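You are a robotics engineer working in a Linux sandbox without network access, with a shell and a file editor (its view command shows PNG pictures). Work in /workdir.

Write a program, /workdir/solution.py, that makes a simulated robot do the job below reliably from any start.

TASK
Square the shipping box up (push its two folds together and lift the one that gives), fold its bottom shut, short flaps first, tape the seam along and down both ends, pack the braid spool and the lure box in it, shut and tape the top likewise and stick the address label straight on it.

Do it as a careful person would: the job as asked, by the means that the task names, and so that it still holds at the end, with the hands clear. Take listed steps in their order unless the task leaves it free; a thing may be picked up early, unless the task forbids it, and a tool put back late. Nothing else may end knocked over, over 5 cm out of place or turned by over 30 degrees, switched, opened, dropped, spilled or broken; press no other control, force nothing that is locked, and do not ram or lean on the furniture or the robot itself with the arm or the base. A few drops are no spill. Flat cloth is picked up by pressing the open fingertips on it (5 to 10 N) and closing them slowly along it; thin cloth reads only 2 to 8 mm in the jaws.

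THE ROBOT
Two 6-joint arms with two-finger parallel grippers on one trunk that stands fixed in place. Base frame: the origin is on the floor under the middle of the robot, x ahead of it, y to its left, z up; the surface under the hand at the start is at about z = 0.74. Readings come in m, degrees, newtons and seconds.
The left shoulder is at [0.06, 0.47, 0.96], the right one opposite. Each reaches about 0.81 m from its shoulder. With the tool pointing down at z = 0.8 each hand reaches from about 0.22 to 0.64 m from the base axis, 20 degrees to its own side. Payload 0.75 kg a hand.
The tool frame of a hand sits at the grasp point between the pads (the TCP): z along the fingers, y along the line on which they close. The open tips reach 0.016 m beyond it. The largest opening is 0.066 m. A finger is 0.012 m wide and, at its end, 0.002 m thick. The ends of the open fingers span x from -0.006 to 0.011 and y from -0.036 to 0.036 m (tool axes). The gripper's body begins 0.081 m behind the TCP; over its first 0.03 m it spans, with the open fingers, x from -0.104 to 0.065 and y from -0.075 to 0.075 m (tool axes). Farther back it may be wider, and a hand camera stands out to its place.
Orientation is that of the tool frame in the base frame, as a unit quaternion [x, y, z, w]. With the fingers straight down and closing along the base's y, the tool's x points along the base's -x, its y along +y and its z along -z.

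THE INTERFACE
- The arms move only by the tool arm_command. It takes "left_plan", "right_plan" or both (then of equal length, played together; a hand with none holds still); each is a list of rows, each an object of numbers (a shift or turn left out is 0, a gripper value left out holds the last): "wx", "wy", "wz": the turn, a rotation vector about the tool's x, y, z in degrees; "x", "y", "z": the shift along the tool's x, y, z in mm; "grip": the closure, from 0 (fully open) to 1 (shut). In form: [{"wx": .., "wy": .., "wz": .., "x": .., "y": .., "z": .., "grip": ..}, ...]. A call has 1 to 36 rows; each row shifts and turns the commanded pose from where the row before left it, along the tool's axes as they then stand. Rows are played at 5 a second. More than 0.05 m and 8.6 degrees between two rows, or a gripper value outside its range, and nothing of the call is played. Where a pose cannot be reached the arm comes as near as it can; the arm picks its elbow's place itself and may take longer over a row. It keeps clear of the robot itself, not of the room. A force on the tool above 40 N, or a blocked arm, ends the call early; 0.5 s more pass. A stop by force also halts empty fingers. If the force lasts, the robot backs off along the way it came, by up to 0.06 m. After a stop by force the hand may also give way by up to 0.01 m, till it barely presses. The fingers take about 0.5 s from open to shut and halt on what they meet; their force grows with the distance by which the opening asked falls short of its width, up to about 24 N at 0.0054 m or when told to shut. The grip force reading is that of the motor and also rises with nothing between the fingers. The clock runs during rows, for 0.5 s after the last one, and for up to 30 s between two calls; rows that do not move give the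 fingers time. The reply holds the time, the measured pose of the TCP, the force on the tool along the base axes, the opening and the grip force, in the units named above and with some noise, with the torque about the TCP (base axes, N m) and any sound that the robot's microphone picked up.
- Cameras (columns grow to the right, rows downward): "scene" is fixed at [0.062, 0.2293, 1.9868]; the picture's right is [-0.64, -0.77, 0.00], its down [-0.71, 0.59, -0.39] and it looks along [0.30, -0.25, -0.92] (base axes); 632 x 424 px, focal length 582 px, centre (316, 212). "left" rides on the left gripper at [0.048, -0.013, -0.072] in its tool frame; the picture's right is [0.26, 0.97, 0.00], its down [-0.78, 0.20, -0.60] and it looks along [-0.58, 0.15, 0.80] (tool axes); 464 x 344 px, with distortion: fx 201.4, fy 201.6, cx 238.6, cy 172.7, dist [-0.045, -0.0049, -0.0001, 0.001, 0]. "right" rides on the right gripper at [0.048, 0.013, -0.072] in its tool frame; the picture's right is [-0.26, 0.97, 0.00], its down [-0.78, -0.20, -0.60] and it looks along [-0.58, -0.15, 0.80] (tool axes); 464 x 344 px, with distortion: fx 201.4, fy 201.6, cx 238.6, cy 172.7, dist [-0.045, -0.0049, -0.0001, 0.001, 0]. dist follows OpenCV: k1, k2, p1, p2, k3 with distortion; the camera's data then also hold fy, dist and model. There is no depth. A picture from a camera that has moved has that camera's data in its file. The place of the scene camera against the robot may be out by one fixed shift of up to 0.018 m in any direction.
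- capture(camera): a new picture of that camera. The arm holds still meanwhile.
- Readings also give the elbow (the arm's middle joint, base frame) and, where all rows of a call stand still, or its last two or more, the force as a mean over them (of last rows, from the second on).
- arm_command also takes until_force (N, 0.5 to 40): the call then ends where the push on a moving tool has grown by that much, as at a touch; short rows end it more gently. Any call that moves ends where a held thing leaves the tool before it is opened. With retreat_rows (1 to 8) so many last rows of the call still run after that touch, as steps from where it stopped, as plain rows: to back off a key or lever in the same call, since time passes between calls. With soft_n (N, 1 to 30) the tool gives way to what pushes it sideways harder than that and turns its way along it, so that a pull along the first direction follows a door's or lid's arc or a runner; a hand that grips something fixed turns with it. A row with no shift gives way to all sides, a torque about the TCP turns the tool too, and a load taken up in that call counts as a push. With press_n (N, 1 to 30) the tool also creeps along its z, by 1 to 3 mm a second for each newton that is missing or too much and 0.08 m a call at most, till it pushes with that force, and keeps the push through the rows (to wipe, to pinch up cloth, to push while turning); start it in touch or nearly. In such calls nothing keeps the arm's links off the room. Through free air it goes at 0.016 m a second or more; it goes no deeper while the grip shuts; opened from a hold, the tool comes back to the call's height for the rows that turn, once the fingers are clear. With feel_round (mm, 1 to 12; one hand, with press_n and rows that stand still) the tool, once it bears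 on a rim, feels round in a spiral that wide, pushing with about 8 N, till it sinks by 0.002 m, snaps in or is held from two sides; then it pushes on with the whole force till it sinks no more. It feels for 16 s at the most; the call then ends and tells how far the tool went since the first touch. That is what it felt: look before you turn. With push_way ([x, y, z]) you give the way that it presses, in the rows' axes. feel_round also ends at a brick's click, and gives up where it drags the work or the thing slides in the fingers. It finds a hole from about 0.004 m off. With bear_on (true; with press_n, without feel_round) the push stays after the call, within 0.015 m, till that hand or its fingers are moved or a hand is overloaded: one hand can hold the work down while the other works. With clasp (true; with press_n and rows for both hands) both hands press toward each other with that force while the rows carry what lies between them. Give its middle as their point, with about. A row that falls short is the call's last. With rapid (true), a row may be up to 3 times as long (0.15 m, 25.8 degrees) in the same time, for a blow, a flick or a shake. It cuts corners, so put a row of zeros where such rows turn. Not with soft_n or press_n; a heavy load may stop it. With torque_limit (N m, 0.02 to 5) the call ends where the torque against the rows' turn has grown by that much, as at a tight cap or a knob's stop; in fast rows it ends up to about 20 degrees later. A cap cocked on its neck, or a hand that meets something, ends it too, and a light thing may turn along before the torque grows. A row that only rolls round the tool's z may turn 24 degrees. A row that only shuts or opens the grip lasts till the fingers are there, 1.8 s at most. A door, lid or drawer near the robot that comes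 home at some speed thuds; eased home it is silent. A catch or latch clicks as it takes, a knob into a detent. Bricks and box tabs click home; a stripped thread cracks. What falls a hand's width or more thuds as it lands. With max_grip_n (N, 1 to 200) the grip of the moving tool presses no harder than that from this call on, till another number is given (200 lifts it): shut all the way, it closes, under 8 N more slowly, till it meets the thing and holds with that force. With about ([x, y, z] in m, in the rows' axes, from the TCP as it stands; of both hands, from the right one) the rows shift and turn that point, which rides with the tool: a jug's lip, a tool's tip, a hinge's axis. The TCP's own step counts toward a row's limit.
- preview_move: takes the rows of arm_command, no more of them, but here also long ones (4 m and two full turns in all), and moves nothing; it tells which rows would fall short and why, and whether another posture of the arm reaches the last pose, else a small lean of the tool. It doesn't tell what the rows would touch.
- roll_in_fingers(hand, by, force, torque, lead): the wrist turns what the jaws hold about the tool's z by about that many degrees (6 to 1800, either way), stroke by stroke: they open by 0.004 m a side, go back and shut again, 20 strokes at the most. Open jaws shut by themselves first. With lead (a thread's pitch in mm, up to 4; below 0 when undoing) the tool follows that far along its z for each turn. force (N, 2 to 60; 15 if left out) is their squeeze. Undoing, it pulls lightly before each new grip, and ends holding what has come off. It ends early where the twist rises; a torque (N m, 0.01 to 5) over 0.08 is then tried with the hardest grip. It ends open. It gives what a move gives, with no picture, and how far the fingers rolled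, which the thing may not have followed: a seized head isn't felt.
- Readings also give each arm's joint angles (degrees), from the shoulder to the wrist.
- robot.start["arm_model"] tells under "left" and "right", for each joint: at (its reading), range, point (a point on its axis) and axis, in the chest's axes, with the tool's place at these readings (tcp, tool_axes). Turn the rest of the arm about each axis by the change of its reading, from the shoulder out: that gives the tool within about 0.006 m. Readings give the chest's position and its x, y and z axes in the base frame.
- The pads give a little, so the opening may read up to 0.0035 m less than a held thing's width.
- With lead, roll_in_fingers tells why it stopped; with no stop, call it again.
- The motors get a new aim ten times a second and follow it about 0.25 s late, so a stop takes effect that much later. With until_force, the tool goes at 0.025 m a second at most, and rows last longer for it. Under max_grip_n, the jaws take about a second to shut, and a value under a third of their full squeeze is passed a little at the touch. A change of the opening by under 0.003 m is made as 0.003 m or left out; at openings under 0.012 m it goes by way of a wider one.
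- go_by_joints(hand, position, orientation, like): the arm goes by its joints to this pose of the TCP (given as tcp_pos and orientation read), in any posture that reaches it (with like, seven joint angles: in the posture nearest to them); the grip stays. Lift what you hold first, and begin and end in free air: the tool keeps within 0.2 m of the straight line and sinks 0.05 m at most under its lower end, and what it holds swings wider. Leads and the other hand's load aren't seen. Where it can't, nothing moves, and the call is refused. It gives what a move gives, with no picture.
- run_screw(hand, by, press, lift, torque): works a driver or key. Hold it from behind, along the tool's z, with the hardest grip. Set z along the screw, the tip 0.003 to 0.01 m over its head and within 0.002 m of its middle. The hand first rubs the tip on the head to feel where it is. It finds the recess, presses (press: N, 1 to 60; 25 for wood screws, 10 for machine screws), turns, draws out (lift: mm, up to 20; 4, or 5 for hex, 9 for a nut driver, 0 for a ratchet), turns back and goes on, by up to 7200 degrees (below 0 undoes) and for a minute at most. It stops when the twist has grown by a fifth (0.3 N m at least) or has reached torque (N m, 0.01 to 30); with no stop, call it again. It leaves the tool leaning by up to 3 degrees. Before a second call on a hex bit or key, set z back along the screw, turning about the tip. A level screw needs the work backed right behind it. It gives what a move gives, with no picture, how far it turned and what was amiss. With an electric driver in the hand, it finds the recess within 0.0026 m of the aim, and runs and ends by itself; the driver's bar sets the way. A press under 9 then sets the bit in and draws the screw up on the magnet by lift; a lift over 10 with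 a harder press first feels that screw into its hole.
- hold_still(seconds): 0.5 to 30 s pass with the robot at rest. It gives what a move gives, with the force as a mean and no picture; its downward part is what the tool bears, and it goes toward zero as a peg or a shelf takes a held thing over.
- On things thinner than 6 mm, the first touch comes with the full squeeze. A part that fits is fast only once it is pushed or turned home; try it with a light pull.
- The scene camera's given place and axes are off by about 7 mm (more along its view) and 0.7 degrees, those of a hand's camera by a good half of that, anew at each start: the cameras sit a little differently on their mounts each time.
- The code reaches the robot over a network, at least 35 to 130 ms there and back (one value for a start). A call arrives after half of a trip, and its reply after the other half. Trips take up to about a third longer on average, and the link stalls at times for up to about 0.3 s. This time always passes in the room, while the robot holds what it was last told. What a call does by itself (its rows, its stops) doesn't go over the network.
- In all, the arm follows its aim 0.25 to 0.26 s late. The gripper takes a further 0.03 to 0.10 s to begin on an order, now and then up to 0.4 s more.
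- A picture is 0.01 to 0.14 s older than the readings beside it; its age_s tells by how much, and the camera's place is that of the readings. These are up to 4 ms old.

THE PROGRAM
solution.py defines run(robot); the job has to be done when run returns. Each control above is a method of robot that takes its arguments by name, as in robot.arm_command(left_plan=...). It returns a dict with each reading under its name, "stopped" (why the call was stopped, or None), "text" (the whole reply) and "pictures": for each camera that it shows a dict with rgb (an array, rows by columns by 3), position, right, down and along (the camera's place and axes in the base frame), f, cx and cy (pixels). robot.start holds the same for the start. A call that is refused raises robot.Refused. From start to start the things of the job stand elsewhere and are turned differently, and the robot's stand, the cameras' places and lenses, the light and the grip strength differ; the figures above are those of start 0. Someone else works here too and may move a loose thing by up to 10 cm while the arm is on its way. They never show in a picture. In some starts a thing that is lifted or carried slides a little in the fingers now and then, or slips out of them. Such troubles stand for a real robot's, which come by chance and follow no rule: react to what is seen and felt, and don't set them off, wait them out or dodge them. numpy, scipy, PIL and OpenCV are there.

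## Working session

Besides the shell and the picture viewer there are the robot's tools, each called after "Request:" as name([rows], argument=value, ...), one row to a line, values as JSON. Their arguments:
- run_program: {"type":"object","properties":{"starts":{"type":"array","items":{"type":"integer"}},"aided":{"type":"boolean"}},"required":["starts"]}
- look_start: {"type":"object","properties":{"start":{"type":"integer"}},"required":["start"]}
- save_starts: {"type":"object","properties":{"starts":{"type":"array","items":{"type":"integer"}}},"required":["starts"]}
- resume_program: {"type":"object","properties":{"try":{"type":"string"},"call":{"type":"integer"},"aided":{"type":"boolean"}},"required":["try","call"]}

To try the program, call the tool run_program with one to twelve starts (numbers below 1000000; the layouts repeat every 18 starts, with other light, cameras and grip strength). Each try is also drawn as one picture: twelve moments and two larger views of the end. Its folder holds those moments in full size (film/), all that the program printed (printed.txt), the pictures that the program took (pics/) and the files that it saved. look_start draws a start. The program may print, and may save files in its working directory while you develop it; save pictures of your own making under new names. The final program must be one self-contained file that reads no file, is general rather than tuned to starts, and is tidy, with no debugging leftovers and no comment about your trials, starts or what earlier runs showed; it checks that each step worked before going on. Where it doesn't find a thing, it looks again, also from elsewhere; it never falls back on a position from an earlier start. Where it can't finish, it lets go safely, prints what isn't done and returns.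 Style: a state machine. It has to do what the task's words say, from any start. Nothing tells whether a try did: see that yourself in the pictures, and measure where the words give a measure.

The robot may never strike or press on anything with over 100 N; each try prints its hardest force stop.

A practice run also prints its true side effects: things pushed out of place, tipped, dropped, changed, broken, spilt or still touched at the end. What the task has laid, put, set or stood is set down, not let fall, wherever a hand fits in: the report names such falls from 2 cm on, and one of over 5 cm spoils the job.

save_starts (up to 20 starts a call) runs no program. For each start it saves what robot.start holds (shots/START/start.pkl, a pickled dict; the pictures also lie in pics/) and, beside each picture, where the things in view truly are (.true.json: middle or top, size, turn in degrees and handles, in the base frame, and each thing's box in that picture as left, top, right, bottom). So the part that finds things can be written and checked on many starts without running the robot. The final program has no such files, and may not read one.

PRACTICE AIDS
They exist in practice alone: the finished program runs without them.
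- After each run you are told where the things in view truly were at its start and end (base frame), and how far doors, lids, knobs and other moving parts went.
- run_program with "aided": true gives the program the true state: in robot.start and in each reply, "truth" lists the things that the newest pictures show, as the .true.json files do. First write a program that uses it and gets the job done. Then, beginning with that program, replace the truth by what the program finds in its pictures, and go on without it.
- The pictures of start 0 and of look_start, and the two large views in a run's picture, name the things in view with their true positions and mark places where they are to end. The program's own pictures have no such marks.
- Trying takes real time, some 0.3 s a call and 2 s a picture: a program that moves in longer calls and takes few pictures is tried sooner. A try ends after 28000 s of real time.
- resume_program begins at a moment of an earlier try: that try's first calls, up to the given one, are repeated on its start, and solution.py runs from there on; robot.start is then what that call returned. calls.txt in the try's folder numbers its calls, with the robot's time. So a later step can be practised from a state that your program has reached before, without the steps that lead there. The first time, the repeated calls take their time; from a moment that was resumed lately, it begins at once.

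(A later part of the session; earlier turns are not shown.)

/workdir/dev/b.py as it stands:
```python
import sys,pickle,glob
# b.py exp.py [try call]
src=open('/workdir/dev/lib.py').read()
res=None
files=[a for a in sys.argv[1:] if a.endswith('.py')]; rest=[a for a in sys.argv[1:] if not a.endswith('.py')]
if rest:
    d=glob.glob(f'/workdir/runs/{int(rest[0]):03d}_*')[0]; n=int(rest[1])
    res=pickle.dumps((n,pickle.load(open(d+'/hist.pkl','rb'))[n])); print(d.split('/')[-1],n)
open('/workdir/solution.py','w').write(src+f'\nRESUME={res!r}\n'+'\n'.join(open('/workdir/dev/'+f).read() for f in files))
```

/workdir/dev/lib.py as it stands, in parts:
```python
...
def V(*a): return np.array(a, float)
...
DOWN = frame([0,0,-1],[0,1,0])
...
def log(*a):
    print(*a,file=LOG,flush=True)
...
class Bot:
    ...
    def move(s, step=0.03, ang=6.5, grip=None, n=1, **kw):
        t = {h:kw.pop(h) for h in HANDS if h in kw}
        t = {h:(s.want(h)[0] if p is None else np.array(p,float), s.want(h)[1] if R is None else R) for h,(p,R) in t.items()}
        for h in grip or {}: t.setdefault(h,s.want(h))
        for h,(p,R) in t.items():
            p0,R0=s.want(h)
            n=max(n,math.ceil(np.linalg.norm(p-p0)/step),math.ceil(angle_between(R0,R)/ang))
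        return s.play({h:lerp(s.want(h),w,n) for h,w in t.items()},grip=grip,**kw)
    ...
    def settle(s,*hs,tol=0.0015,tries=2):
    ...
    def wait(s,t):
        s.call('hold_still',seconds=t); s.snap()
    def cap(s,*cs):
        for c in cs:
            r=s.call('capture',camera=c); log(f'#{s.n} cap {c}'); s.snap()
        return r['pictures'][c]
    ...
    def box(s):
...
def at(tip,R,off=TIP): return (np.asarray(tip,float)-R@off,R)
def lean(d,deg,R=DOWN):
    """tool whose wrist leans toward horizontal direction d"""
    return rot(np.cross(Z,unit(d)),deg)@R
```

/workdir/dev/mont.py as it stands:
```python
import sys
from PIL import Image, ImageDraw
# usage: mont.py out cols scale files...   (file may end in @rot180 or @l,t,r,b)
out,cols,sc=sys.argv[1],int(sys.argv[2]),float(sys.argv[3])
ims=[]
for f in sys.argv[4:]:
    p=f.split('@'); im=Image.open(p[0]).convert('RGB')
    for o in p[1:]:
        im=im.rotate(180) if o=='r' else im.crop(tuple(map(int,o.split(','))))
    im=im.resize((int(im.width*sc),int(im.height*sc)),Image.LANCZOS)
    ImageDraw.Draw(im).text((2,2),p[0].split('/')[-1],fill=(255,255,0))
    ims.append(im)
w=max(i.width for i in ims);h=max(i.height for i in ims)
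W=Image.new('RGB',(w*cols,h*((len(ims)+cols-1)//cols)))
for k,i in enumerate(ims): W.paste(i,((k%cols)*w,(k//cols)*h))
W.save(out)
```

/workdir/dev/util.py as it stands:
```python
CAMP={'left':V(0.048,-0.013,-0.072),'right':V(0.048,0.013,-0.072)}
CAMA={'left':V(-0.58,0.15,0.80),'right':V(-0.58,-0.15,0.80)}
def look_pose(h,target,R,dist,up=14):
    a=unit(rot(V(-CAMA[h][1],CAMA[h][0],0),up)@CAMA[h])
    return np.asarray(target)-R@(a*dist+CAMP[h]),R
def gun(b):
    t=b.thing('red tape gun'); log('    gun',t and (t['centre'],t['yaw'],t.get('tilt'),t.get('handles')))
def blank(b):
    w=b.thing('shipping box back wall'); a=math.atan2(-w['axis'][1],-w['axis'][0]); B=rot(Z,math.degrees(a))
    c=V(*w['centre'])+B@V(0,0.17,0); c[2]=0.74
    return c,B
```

View /tmp/a.png

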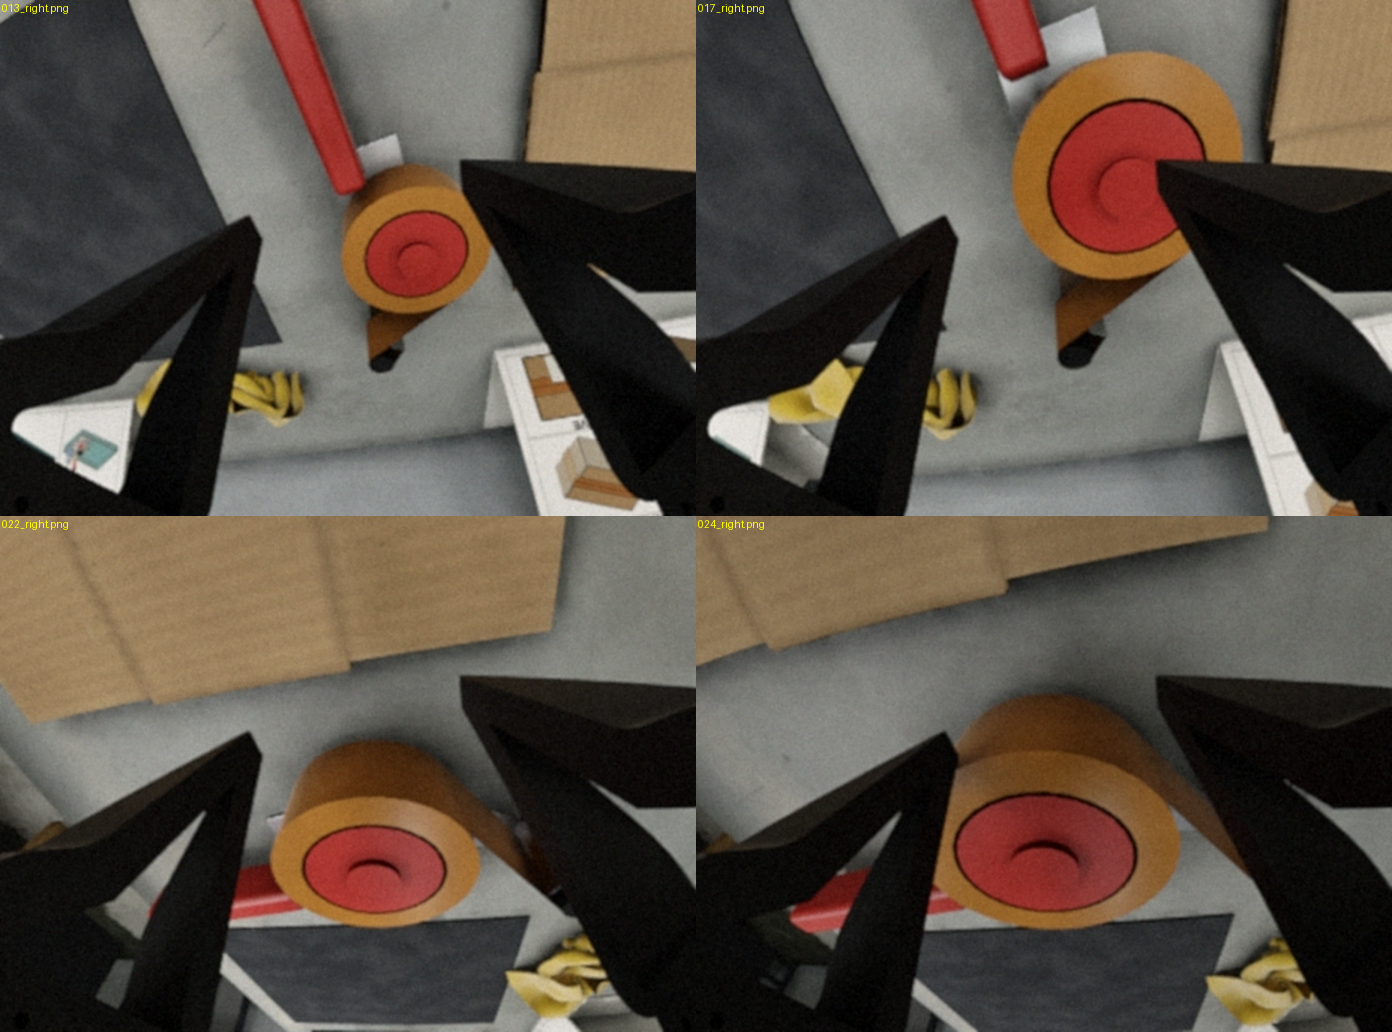

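```bash
cd /workdir; cat > /tmp/z.py <<'E'
import cv2,numpy as np
def crop(f,x0,y0,x1,y1,s=5):
    im=cv2.imread(f)[y0:y1,x0:x1]; im=np.clip((im/255.)**0.6*255,0,255).astype('uint8')
    return cv2.resize(im,(450,450),interpolation=cv2.INTER_CUBIC)
r='runs/002_start0/pics/'; q='runs/026_start0/pics/'
a=[crop(r+'004_right.png',0,20,100,120),crop(r+'002_right.png',0,40,80,120),crop(r+'017_right.png',220,180,290,250),
crop(q+'024_left.png',160,220,230,290),crop(q+'027_left.png',180,240,260,320),crop(q+'029_left.png',200,250,280,330)]
cv2.imwrite('/tmp/a.png',np.vstack([np.hstack(a[:3]),np.hstack(a[3:])]))
E
python3 /tmp/z.py; python3 dev/mont.py /tmp/b.png 3 1 runs/027_start0/pics/*.png
```

```text
(no output)
```

View /tmp/a.png

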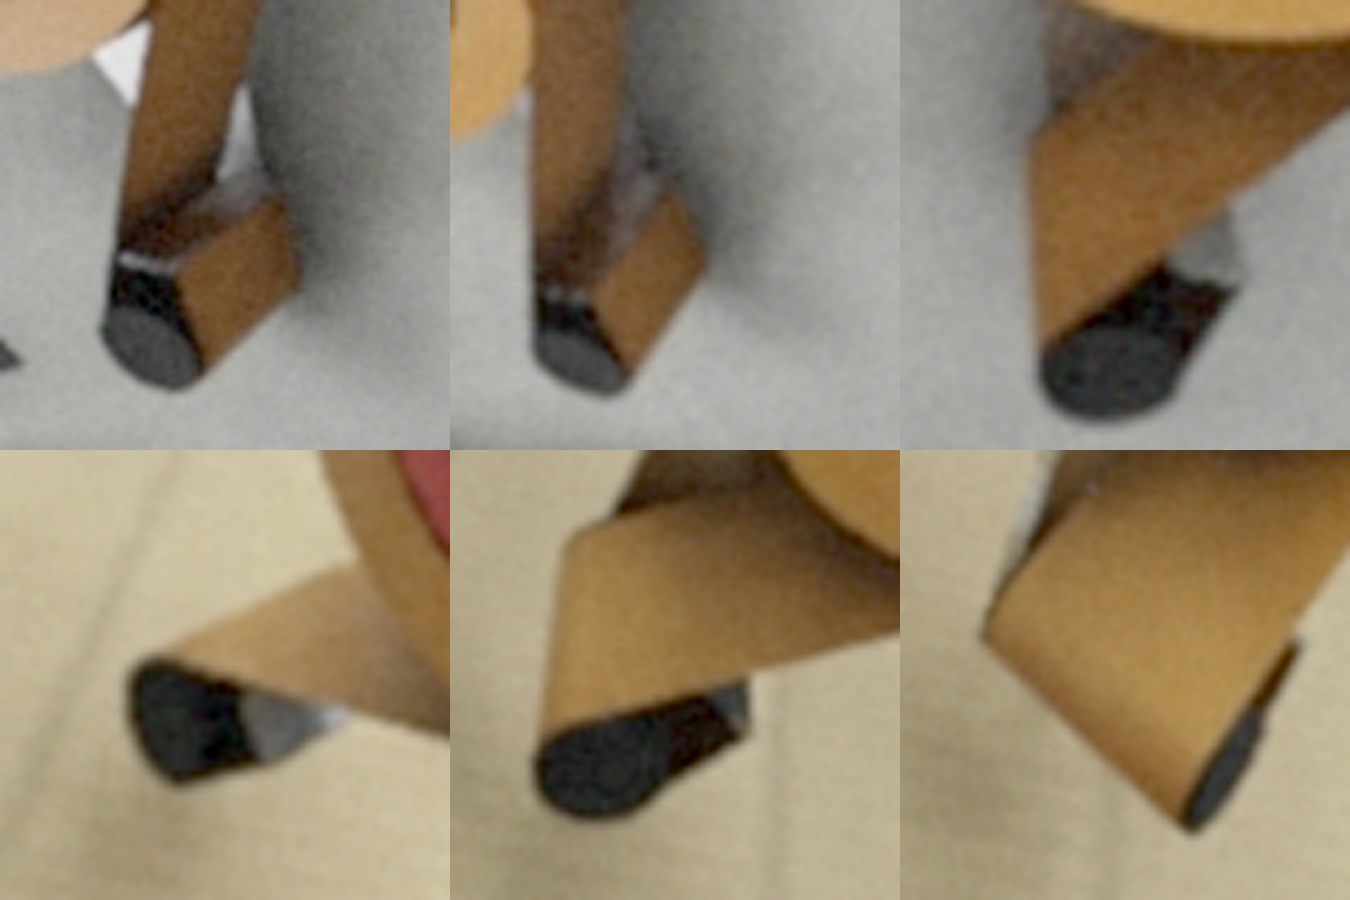

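View /tmp/b.png

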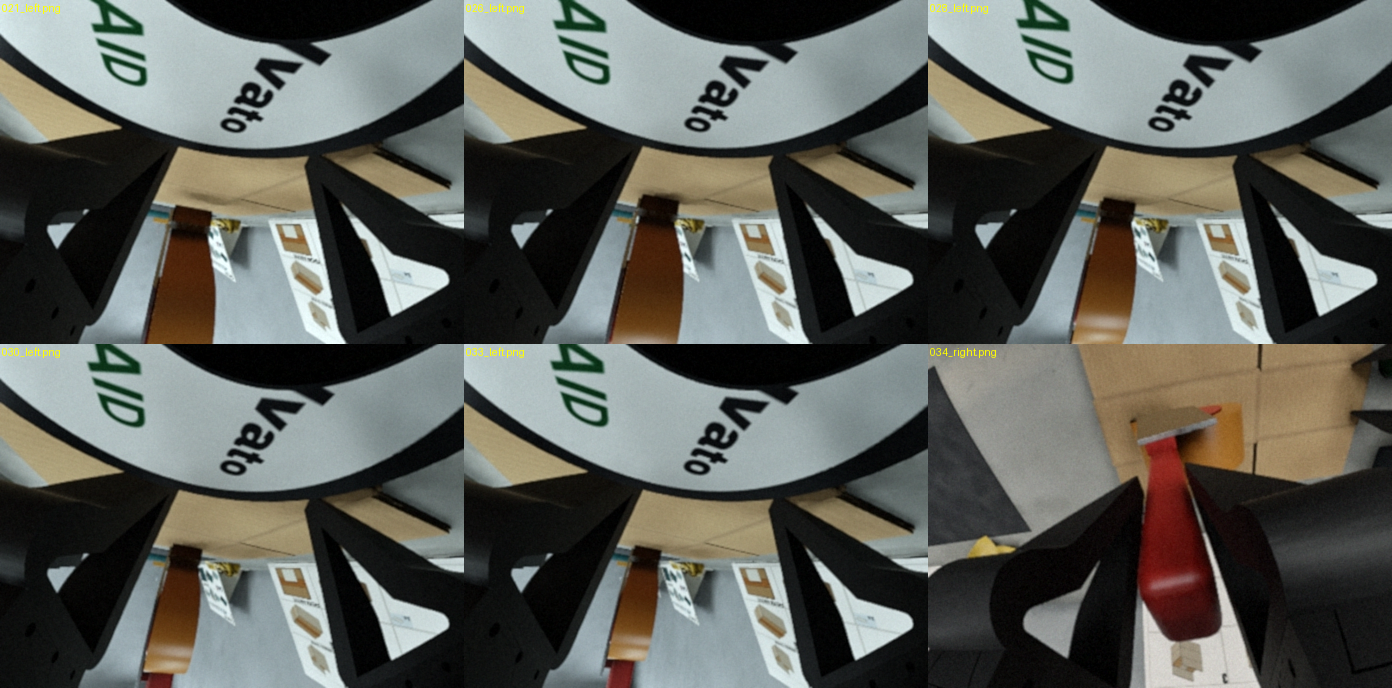

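```bash
cd /workdir; cat runs/002_start0/pics/004_right.json; cat > dev/rect.py <<'E'
import cv2,numpy as np,json,sys
def load(f):
    c=json.load(open(f[:-4]+'.json')); c['rgb']=cv2.imread(f); return c
def project(c,P):
    P=np.asarray(P,float); d=P-np.array(c['position']); x=d@np.array(c['right']); y=d@np.array(c['down']); z=d@np.array(c['along'])
    u=x/z; v=y/z
    if 'dist' in c:
        k1,k2,p1,p2,k3=c['dist']; r2=np.minimum(u*u+v*v,4); k=1+k1*r2+k2*r2*r2+k3*r2**3
        u,v=u*k+2*p1*u*v+p2*(r2+2*u*u),v*k+p1*(r2+2*v*v)+2*p2*u*v
    U=c['f']*u+c['cx']; W=c.get('fy',c['f'])*v+c['cy']
    return np.where(z>0,U,-1),np.where(z>0,W,-1)
def rect(c,o,ex,ey,w,h,res):
    a,b=np.meshgrid(np.arange(-w/2,w/2,res),np.arange(h/2,-h/2,-res))
    P=np.array(o)+a[...,None]*np.array(ex)+b[...,None]*np.array(ey)
    U,W=project(c,P)
    return cv2.remap(c['rgb'],U.astype('f4'),W.astype('f4'),cv2.INTER_CUBIC)
E
cat > /tmp/z.py <<'E'
import sys; sys.path.insert(0,'/workdir/dev')
from rect import *
a=np.radians(10); ex=[np.cos(a),np.sin(a),0]; ey=[-np.sin(a),np.cos(a),0]
out=[]
for n in ('004','013','017'):
    c=load(f'/workdir/runs/002_start0/pics/{n}_right.png')
    im=rect(c,[0.414,-0.491,0.795],ex,ey,0.4,0.16,0.0004); im=np.clip((im/255.)**0.6*255,0,255).astype('uint8')
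    for i in range(0,1000,50): cv2.line(im,(i,0),(i,400),(255,255,0) if i==500 else (90,90,90),1)
    for i in range(0,400,50): cv2.line(im,(0,i),(1000,i),(255,255,0) if i==200 else (90,90,90),1)
    out.append(im)
cv2.imwrite('/tmp/a.png',np.vstack(out))
E
python3 /tmp/z.py
```

```text
{"position": [0.4894, -0.268, 1.0078], "right": [0.2479, 0.9655, 0.0797], "down": [0.5802, -0.2138, 0.7859], "along": [0.7759, -0.1486, -0.6132], "f": 201.4, "cx": 238.6, "cy": 172.7, "fy": 201.6, "dist": [-0.045, -0.0049, -0.0001, 0.001, 0], "model": "radial", "age_s": 0.032}
```

View /tmp/a.png

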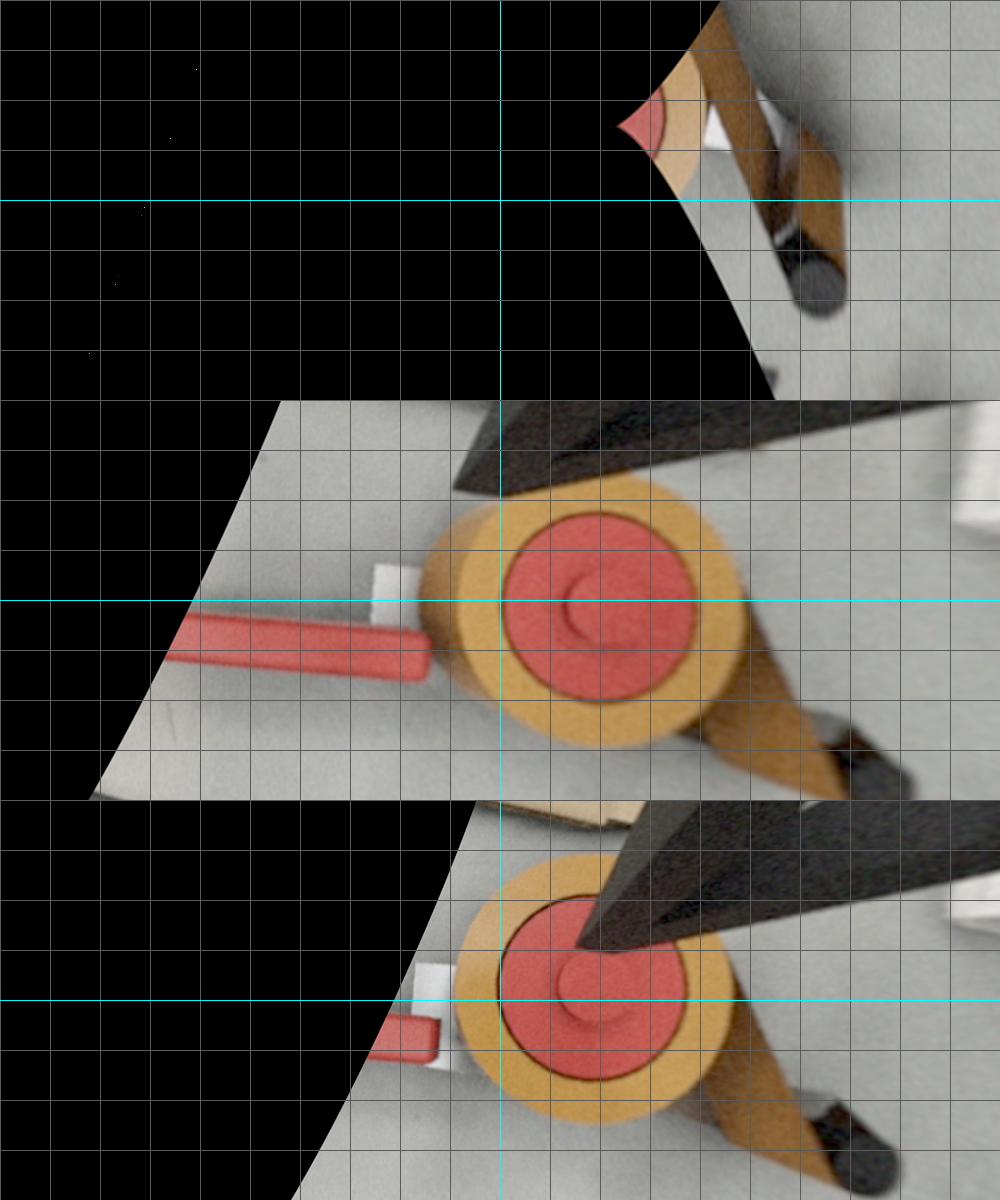

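```bash
cd /workdir/dev; cat > f4.py <<'E'
def exp(b):
    ROLL=V(-0.015,-0.033,0.253)
    b.move(left=(V(0.33,0.3,1.05),DOWN))
    for x,th,dy in ((0.32,-30,-0.08),(0.38,25,-0.08),(0.44,0,0.08),(0.50,-50,-0.08)):
        R=lean(Y,th); y0=-0.17-dy/2
        b.move(right=at(V(x,y0,0.79),R,ROLL)); b.settle('right'); gun(b)
        b.move(right=at(V(x,y0,0.752),R,ROLL),step=0.004); gun(b)
        b.wait(1.0)
        b.move(right=at(V(x,y0+dy,0.752),R,ROLL),step=0.005); gun(b); b.box()
        b.move(right=at(V(x,y0+dy,0.80),R,ROLL),step=0.005); gun(b); b.box()
        b.cap('scene'); log([t['name'] for t in b.truth if 'shipping' not in t['name']])
E
python3 b.py util.py f4.py 26 13
```

```text
026_start0 13
```

Request:
resume_program(try="026_start0", call=13, aided=true)

```text
start 0: the program ran to its end; ended at 80 s after 33 calls; force stops 0; side effects: none; picture: runs/028_start0/film.png
truly, at the start (base frame, m): shipping box middle [0.4, -0.09, 0.742], turned -90.0 degrees; braid spool middle [0.358, 0.067, 0.76], turned -87.0 degrees; shipping box inside top [0.355, -0.09, 0.828], turned -90.0 degrees; lure box middle [0.29, 0.14, 0.757], turned -87.0 degrees; address label middle [0.52, 0.14, 0.815], turned -90.0 degrees; shipping box front bottom flap middle [0.306, -0.09, 0.742], turned to 0.0 degrees (shut 90.0, open 0.0); shipping box left bottom flap middle [0.31, -0.055, 0.749], turned to 0.0 degrees (shut 90.0, open 0.0); shipping box back bottom flap middle [0.306, -0.26, 0.752], turned to 0.0 degrees (shut 90.0, open 0.0); shipping box left wall middle [0.4, -0.055, 0.749], turned to 2.0 degrees (shut 90.0, open 0.0); shipping box back wall middle [0.4, -0.26, 0.752], turned to 178.0 degrees (shut 90.0, open 0.0); shipping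 box front top flap middle [0.494, -0.09, 0.742], turned to 0.0 degrees (shut 90.0, open 0.0); shipping box left top flap middle [0.49, -0.055, 0.749], turned to 0.0 degrees (shut 90.0, open 0.0); shipping box back top flap middle [0.494, -0.26, 0.752], turned to 0.0 degrees (shut 90.0, open 0.0); label feeder middle [0.546, 0.14, 0.777], turned -90.0 degrees; red tape gun middle [0.414, -0.491, 0.769], turned 10.0 degrees; leaflet middle [0.734, -0.175, 0.873], turned -90.0 degrees
truly, at the end (base frame, m): shipping box middle [0.398, -0.083, 0.746], turned -92.0 degrees; braid spool middle [0.358, 0.067, 0.76], turned -87.0 degrees; shipping box inside top [0.353, -0.085, 0.833], turned -92.0 degrees; lure box middle [0.29, 0.14, 0.757], turned -87.0 degrees; address label middle [0.52, 0.14, 0.815], turned -90.0 degrees; red tape gun middle [0.554, -0.319, 0.771], turned 103.0 degrees; shipping box right top flap middle [0.481, -0.291, 0.742], turned to -0.4 degrees (shut 90.0, open 0.0); shipping box back top flap middle [0.486, -0.257, 0.75], turned to 0.8 degrees (shut 90.0, open 0.0); shipping box right wall middle [0.391, -0.288, 0.742], turned to 2.0 degrees (shut 90.0, open 0.0); shipping box back wall middle [0.392, -0.253, 0.75], turned to 178.0 degrees (shut 90.0, open 0.0); shipping box back bottom flap middle [0.298, -0.25, 0.751], turned to -1.2 degrees (shut 90.0, open 0.0); black crank grip middle [0.43, 0.485, 0.766], turned -90.0 degrees; leaflet middle [0.734, -0.175, 0.873], turned -90.0 degrees; label feeder middle [0.546, 0.14, 0.777], turned -90.0 degrees; shipping box front top flap middle [0.492, -0.087, 0.747], turned to 0.8 degrees (shut 90.0, open 0.0); gold cap nut middle [0.5, 0.5, 0.757], turned -90.0 degrees
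truly, parts that move: shipping box front bottom flap turns from 90 (shut) to 0 (open) degrees: 0 at the start, 0 to 0 on the way, 0 at the end; shipping box left bottom flap turns from 90 (shut) to 0 (open) degrees: 0 at the start, 0 to 0.4 on the way, 0.3 at the end; shipping box back bottom flap turns from 90 (shut) to 0 (open) degrees: 0 at the start, -1.2 to 0.5 on the way, -1.2 at the end; shipping box left wall turns from 90 (shut) to 0 (open) degrees: 2 at the start, 2 to 2 on the way, 2 at the end; shipping box back wall turns from 90 (shut) to 0 (open) degrees: 178 at the start, 178 to 178 on the way, 178 at the end; shipping box front top flap turns from 90 (shut) to 0 (open) degrees: 0 at the start, 0 to 0.8 on the way, 0.8 at the end; shipping box left top flap turns from 90 (shut) to 0 (open) degrees: 0 at the start, 0 to 0.4 on the way, 0.4 at the end; shipping box back top flap turns from 90 (shut) to 0 (open) degrees: 0 at the start, 0 to 0.8 on the way, 0.8 at the end
```

```bash
cd /workdir/dev; ./L; ./P 2 1.2 scene
```

```text
/workdir/runs/028_start0
#14  l 332 298 1049 e 2 -3 -1 F 5 -3 2 w66
#15  r 305 -230 1018 e 0 -2 -7 F 5 5 -2 w22
#16 settle r 304 -228 1023 e -2 0 -3 F 0 1 -8 w22
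#17 settle r 306 -229 1026 e 1 -1 0 F 2 2 -7 w22
    gun ([0.315, -0.157, 0.928], 97.0, 91, [[0.322, -0.217, 1.002]])
#18  r 308 -224 998 e 3 3 10 F 1 0 8 w22
    gun ([0.319, -0.144, 0.909], 95.0, 90, [[0.325, -0.211, 0.976]])
#20  r 305 -305 995 e 0 3 7 F 4 2 2 w22
    gun ([0.316, -0.221, 0.909], 94.0, 89, [[0.322, -0.289, 0.975]])
    BOX[0.4, -0.09, 0.742] y-90 t0 lw=2 rw=2
#21  r 305 -311 1035 e 0 -3 0 F 0 0 -8 w22
    gun ([0.314, -0.236, 0.941], 96.0, 90, [[0.321, -0.297, 1.014]])
    BOX[0.4, -0.09, 0.742] y-90 t0 rw=2
   IK? right [ 0.354 -0.05   1.011] [ 56.  34.  50.  -6. 105.  55.] None
   IK? right [ 0.36  -0.022  1.008] [ 56.  34.  50.  -6. 105.  55.] None
   IK? right [0.365 0.007 1.005] [ 56.  34.  50.  -6. 105.  55.] None
#23  r 359 -44 996 e -6 -50 -10 F -3 -7 -8 w23
    !! None ['right hand out of reach, approached as far as the arm can: row 10 (row 10: joint 5 at its end (1 is at the shoulder); short by 0.03 m and 5.0 degree
   IK? right [0.365 0.007 1.005] [ 56.  34.  50.  -6. 105.  55.] None
   IK? right [0.365 0.007 1.005] [ 56.  34.  50.  -6. 105.  55.] None
#24 settle r 359 -43 996 e -6 -50 -9 F -2 -6 -8 w23
   IK? right [0.365 0.007 1.005] [ 56.  34.  50.  -6. 105.  55.] None
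   IK? right [0.365 0.007 1.005] [ 56.  34.  50.  -6. 105.  55.] None
#25 settle r 359 -43 996 e -6 -50 -9 F -2 -6 -8 w23
    gun ([0.372, -0.082, 0.877], -96.0, 94, [[0.377, -0.062, 0.97]])
   IK? right [0.365 0.007 1.002] [ 56.  34.  50.  -6. 105.  55.] None
   IK? right [0.365 0.007 0.998] [ 56.  34.  50.  -6. 105.  55.] None
   IK? right [0.365 0.007 0.994] [ 56.  34.  50.  -6. 105.  55.] None
   IK? right [0.365 0.007 0.99 ] [ 56.  34.  50.  -6. 105.  55.] None
   IK? right [0.365 0.007 0.986] [ 56.  34.  50.  -6. 105.  55.] None
   IK? right [0.365 0.007 0.983] [ 56.  34.  50.  -6. 105.  55.] None
   IK? right [0.365 0.007 0.979] [ 56.  34.  50.  -6. 105.  55.] None
   IK? right [0.365 0.007 0.975] [ 56.  34.  50.  -6. 105.  55.] None
   IK? right [0.365 0.007 0.971] [ 56.  34.  50.  -6. 105.  55.] None
   IK? right [0.365 0.007 0.967] [ 56.  34.  50.  -6. 105.  55.] None
#26  r 354 -49 962 e -11 -56 -5 F 7 13 9 w27
    gun ([0.385, -0.11, 0.857], -84.0, 81, [[0.376, -0.072, 0.944]])
   IK? right [0.365 0.002 0.967] [ 56.  34.  50.  -6. 105.  55.] None
   IK? right [ 0.365 -0.003  0.967] [ 56.  34.  50.  -6. 105.  55.] None
   IK? right [ 0.365 -0.007  0.967] [ 56.  34.  50.  -6. 105.  55.] None
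   IK? right [ 0.365 -0.012  0.967] [ 56.  34.  50.  -6. 105.  55.] None
   IK? right [ 0.365 -0.017  0.967] [ 56.  34.  50.  -6. 105.  55.] None
   IK? right [ 0.365 -0.021  0.967] [ 56.  34.  50.  -6. 105.  55.] None
   IK? right [ 0.365 -0.026  0.967] [ 56.  34.  50.  -6. 105.  55.] None
   IK? right [ 0.365 -0.031  0.967] [ 56.  34.  50.  -6. 105.  55.] None
   IK? right [ 0.365 -0.036  0.967] [ 56.  34.  50.  -6. 105.  55.] None
   IK? right [ 0.365 -0.04   0.967] [ 56.  34.  50.  -6. 105.  55.] None
   IK? right [ 0.365 -0.045  0.967] [ 56.  34.  50.  -6. 105.  55.] None
   IK? right [ 0.365 -0.05   0.967] [ 56.  34.  50.  -6. 105.  55.] None
   IK? right [ 0.365 -0.054  0.967] [ 56.  34.  50.  -6. 105.  55.] None
   IK? right [ 0.365 -0.059  0.967] [ 56.  34.  50.  -6. 105.  55.] None
   IK? right [ 0.365 -0.064  0.967] [ 56.  34.  50.  -6. 105.  55.] None
   IK? right [ 0.365 -0.068  0.967] [ 56.  34.  50.  -6. 105.  55.] None
#28  r 353 -127 963 e -12 -54 -4 F 6 8 2 w27
    gun ([0.396, -0.182, 0.86], -74.0, 76, [[0.378, -0.148, 0.947]])
    BOX[0.4, -0.09, 0.746] y-90 t2 lw=2 rw=2
   IK? right [ 0.365 -0.073  0.982] [ 58.  54.  22. -16. 124.  51.] None
   IK? right [ 0.365 -0.073  0.987] [ 58.  54.  22. -16. 124.  51.] None
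   IK? right [ 0.365 -0.073  0.991] [ 58.  54.  22. -16. 124.  51.] None
   IK? right [ 0.365 -0.073  0.996] [ 58.  54.  22. -16. 124.  51.] None
   IK? right [ 0.365 -0.073  1.001] [ 58.  54.  22. -16. 124.  51.] None
   IK? right [ 0.365 -0.073  1.006] [ 58.  54.  22. -16. 124.  51.] None
   IK? right [ 0.365 -0.073  1.011] [ 58.  54.  22. -16. 124.  51.] None
   IK? right [ 0.365 -0.073  1.015] [ 58.  54.  22. -16. 124.  51.] None
#29  r 351 -134 990 e -14 -60 -25 F -2 -4 -6 w22
    gun ([0.381, -0.17, 0.875], -81.0, 86, [[0.375, -0.15, 0.968]])
    BOX[0.4, -0.09, 0.746] y-90 t2 lw=2 rw=2
['braid spool', 'lure box', 'address label', 'red tape gun']
#31  r 413 -246 1028 e -12 -69 -15 F 6 4 5 w21
#32 settle r 410 -238 1028 e -15 -61 -15 F -5 -4 2 w21
#33 settle r 408 -232 1028 e -18 -55 -16 F -4 -3 3 w21
    gun ([0.432, -0.209, 0.909], 75.0, 89, [[0.429, -0.234, 1.001]])
#34  r 413 -222 1015 e -12 -45 10 F 0 -1 26 w21
    gun ([0.436, -0.203, 0.908], 89.0, 90, [[0.437, -0.225, 1.0]])
#36  r 404 -150 998 e -21 -53 -7 F -6 -6 -2 w21
    gun ([0.468, -0.16, 0.904], -23.0, 73, [[0.436, -0.165, 0.993]])
    BOX[0.4, -0.09, 0.746] y-90 t2 lw=2 rw=2
#37  r 398 -153 1024 e -27 -56 -29 F 0 1 -8 w14
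    gun ([0.421, -0.134, 0.919], 143.0, 98, [[0.429, -0.159, 1.011]])
    BOX[0.4, -0.09, 0.742] y-90 t0 lw=2 rw=2
['braid spool', 'lure box', 'address label', 'red tape gun']
#39  r 465 -340 925 e -20 -38 -53 F -5 1 -2 w12
#40 settle r 470 -338 938 e -15 -35 -40 F 0 0 -8 w12
#41 settle r 474 -334 950 e -11 -32 -28 F 1 0 -8 w12
    gun ([0.506, -0.24, 0.904], 96.0, 107, [[0.509, -0.326, 0.946]])
#42  r 479 -323 920 e -6 -20 -20 F 2 -2 3 w11
    gun ([0.511, -0.223, 0.884], 96.0, 104, [[0.515, -0.311, 0.92]])
#44  r 483 -404 902 e -2 -22 -38 F -5 2 2 w11
    gun ([0.515, -0.298, 0.877], 96.0, 101, [[0.52, -0.388, 0.906]])
    BOX[0.4, -0.09, 0.742] y-90 t0 rw=2
#45  r 479 -416 947 e -6 -34 -41 F -1 0 0 w0
    !! stopped in row 10 (right hand): the held thing left the tool; the commanded pose is now the measured one []
    gun ([0.554, -0.319, 0.771], 103.0, 172, [[0.558, -0.414, 0.766]])
    BOX[0.398, -0.083, 0.746] y-92 t2 babof=-1 rw=2
```

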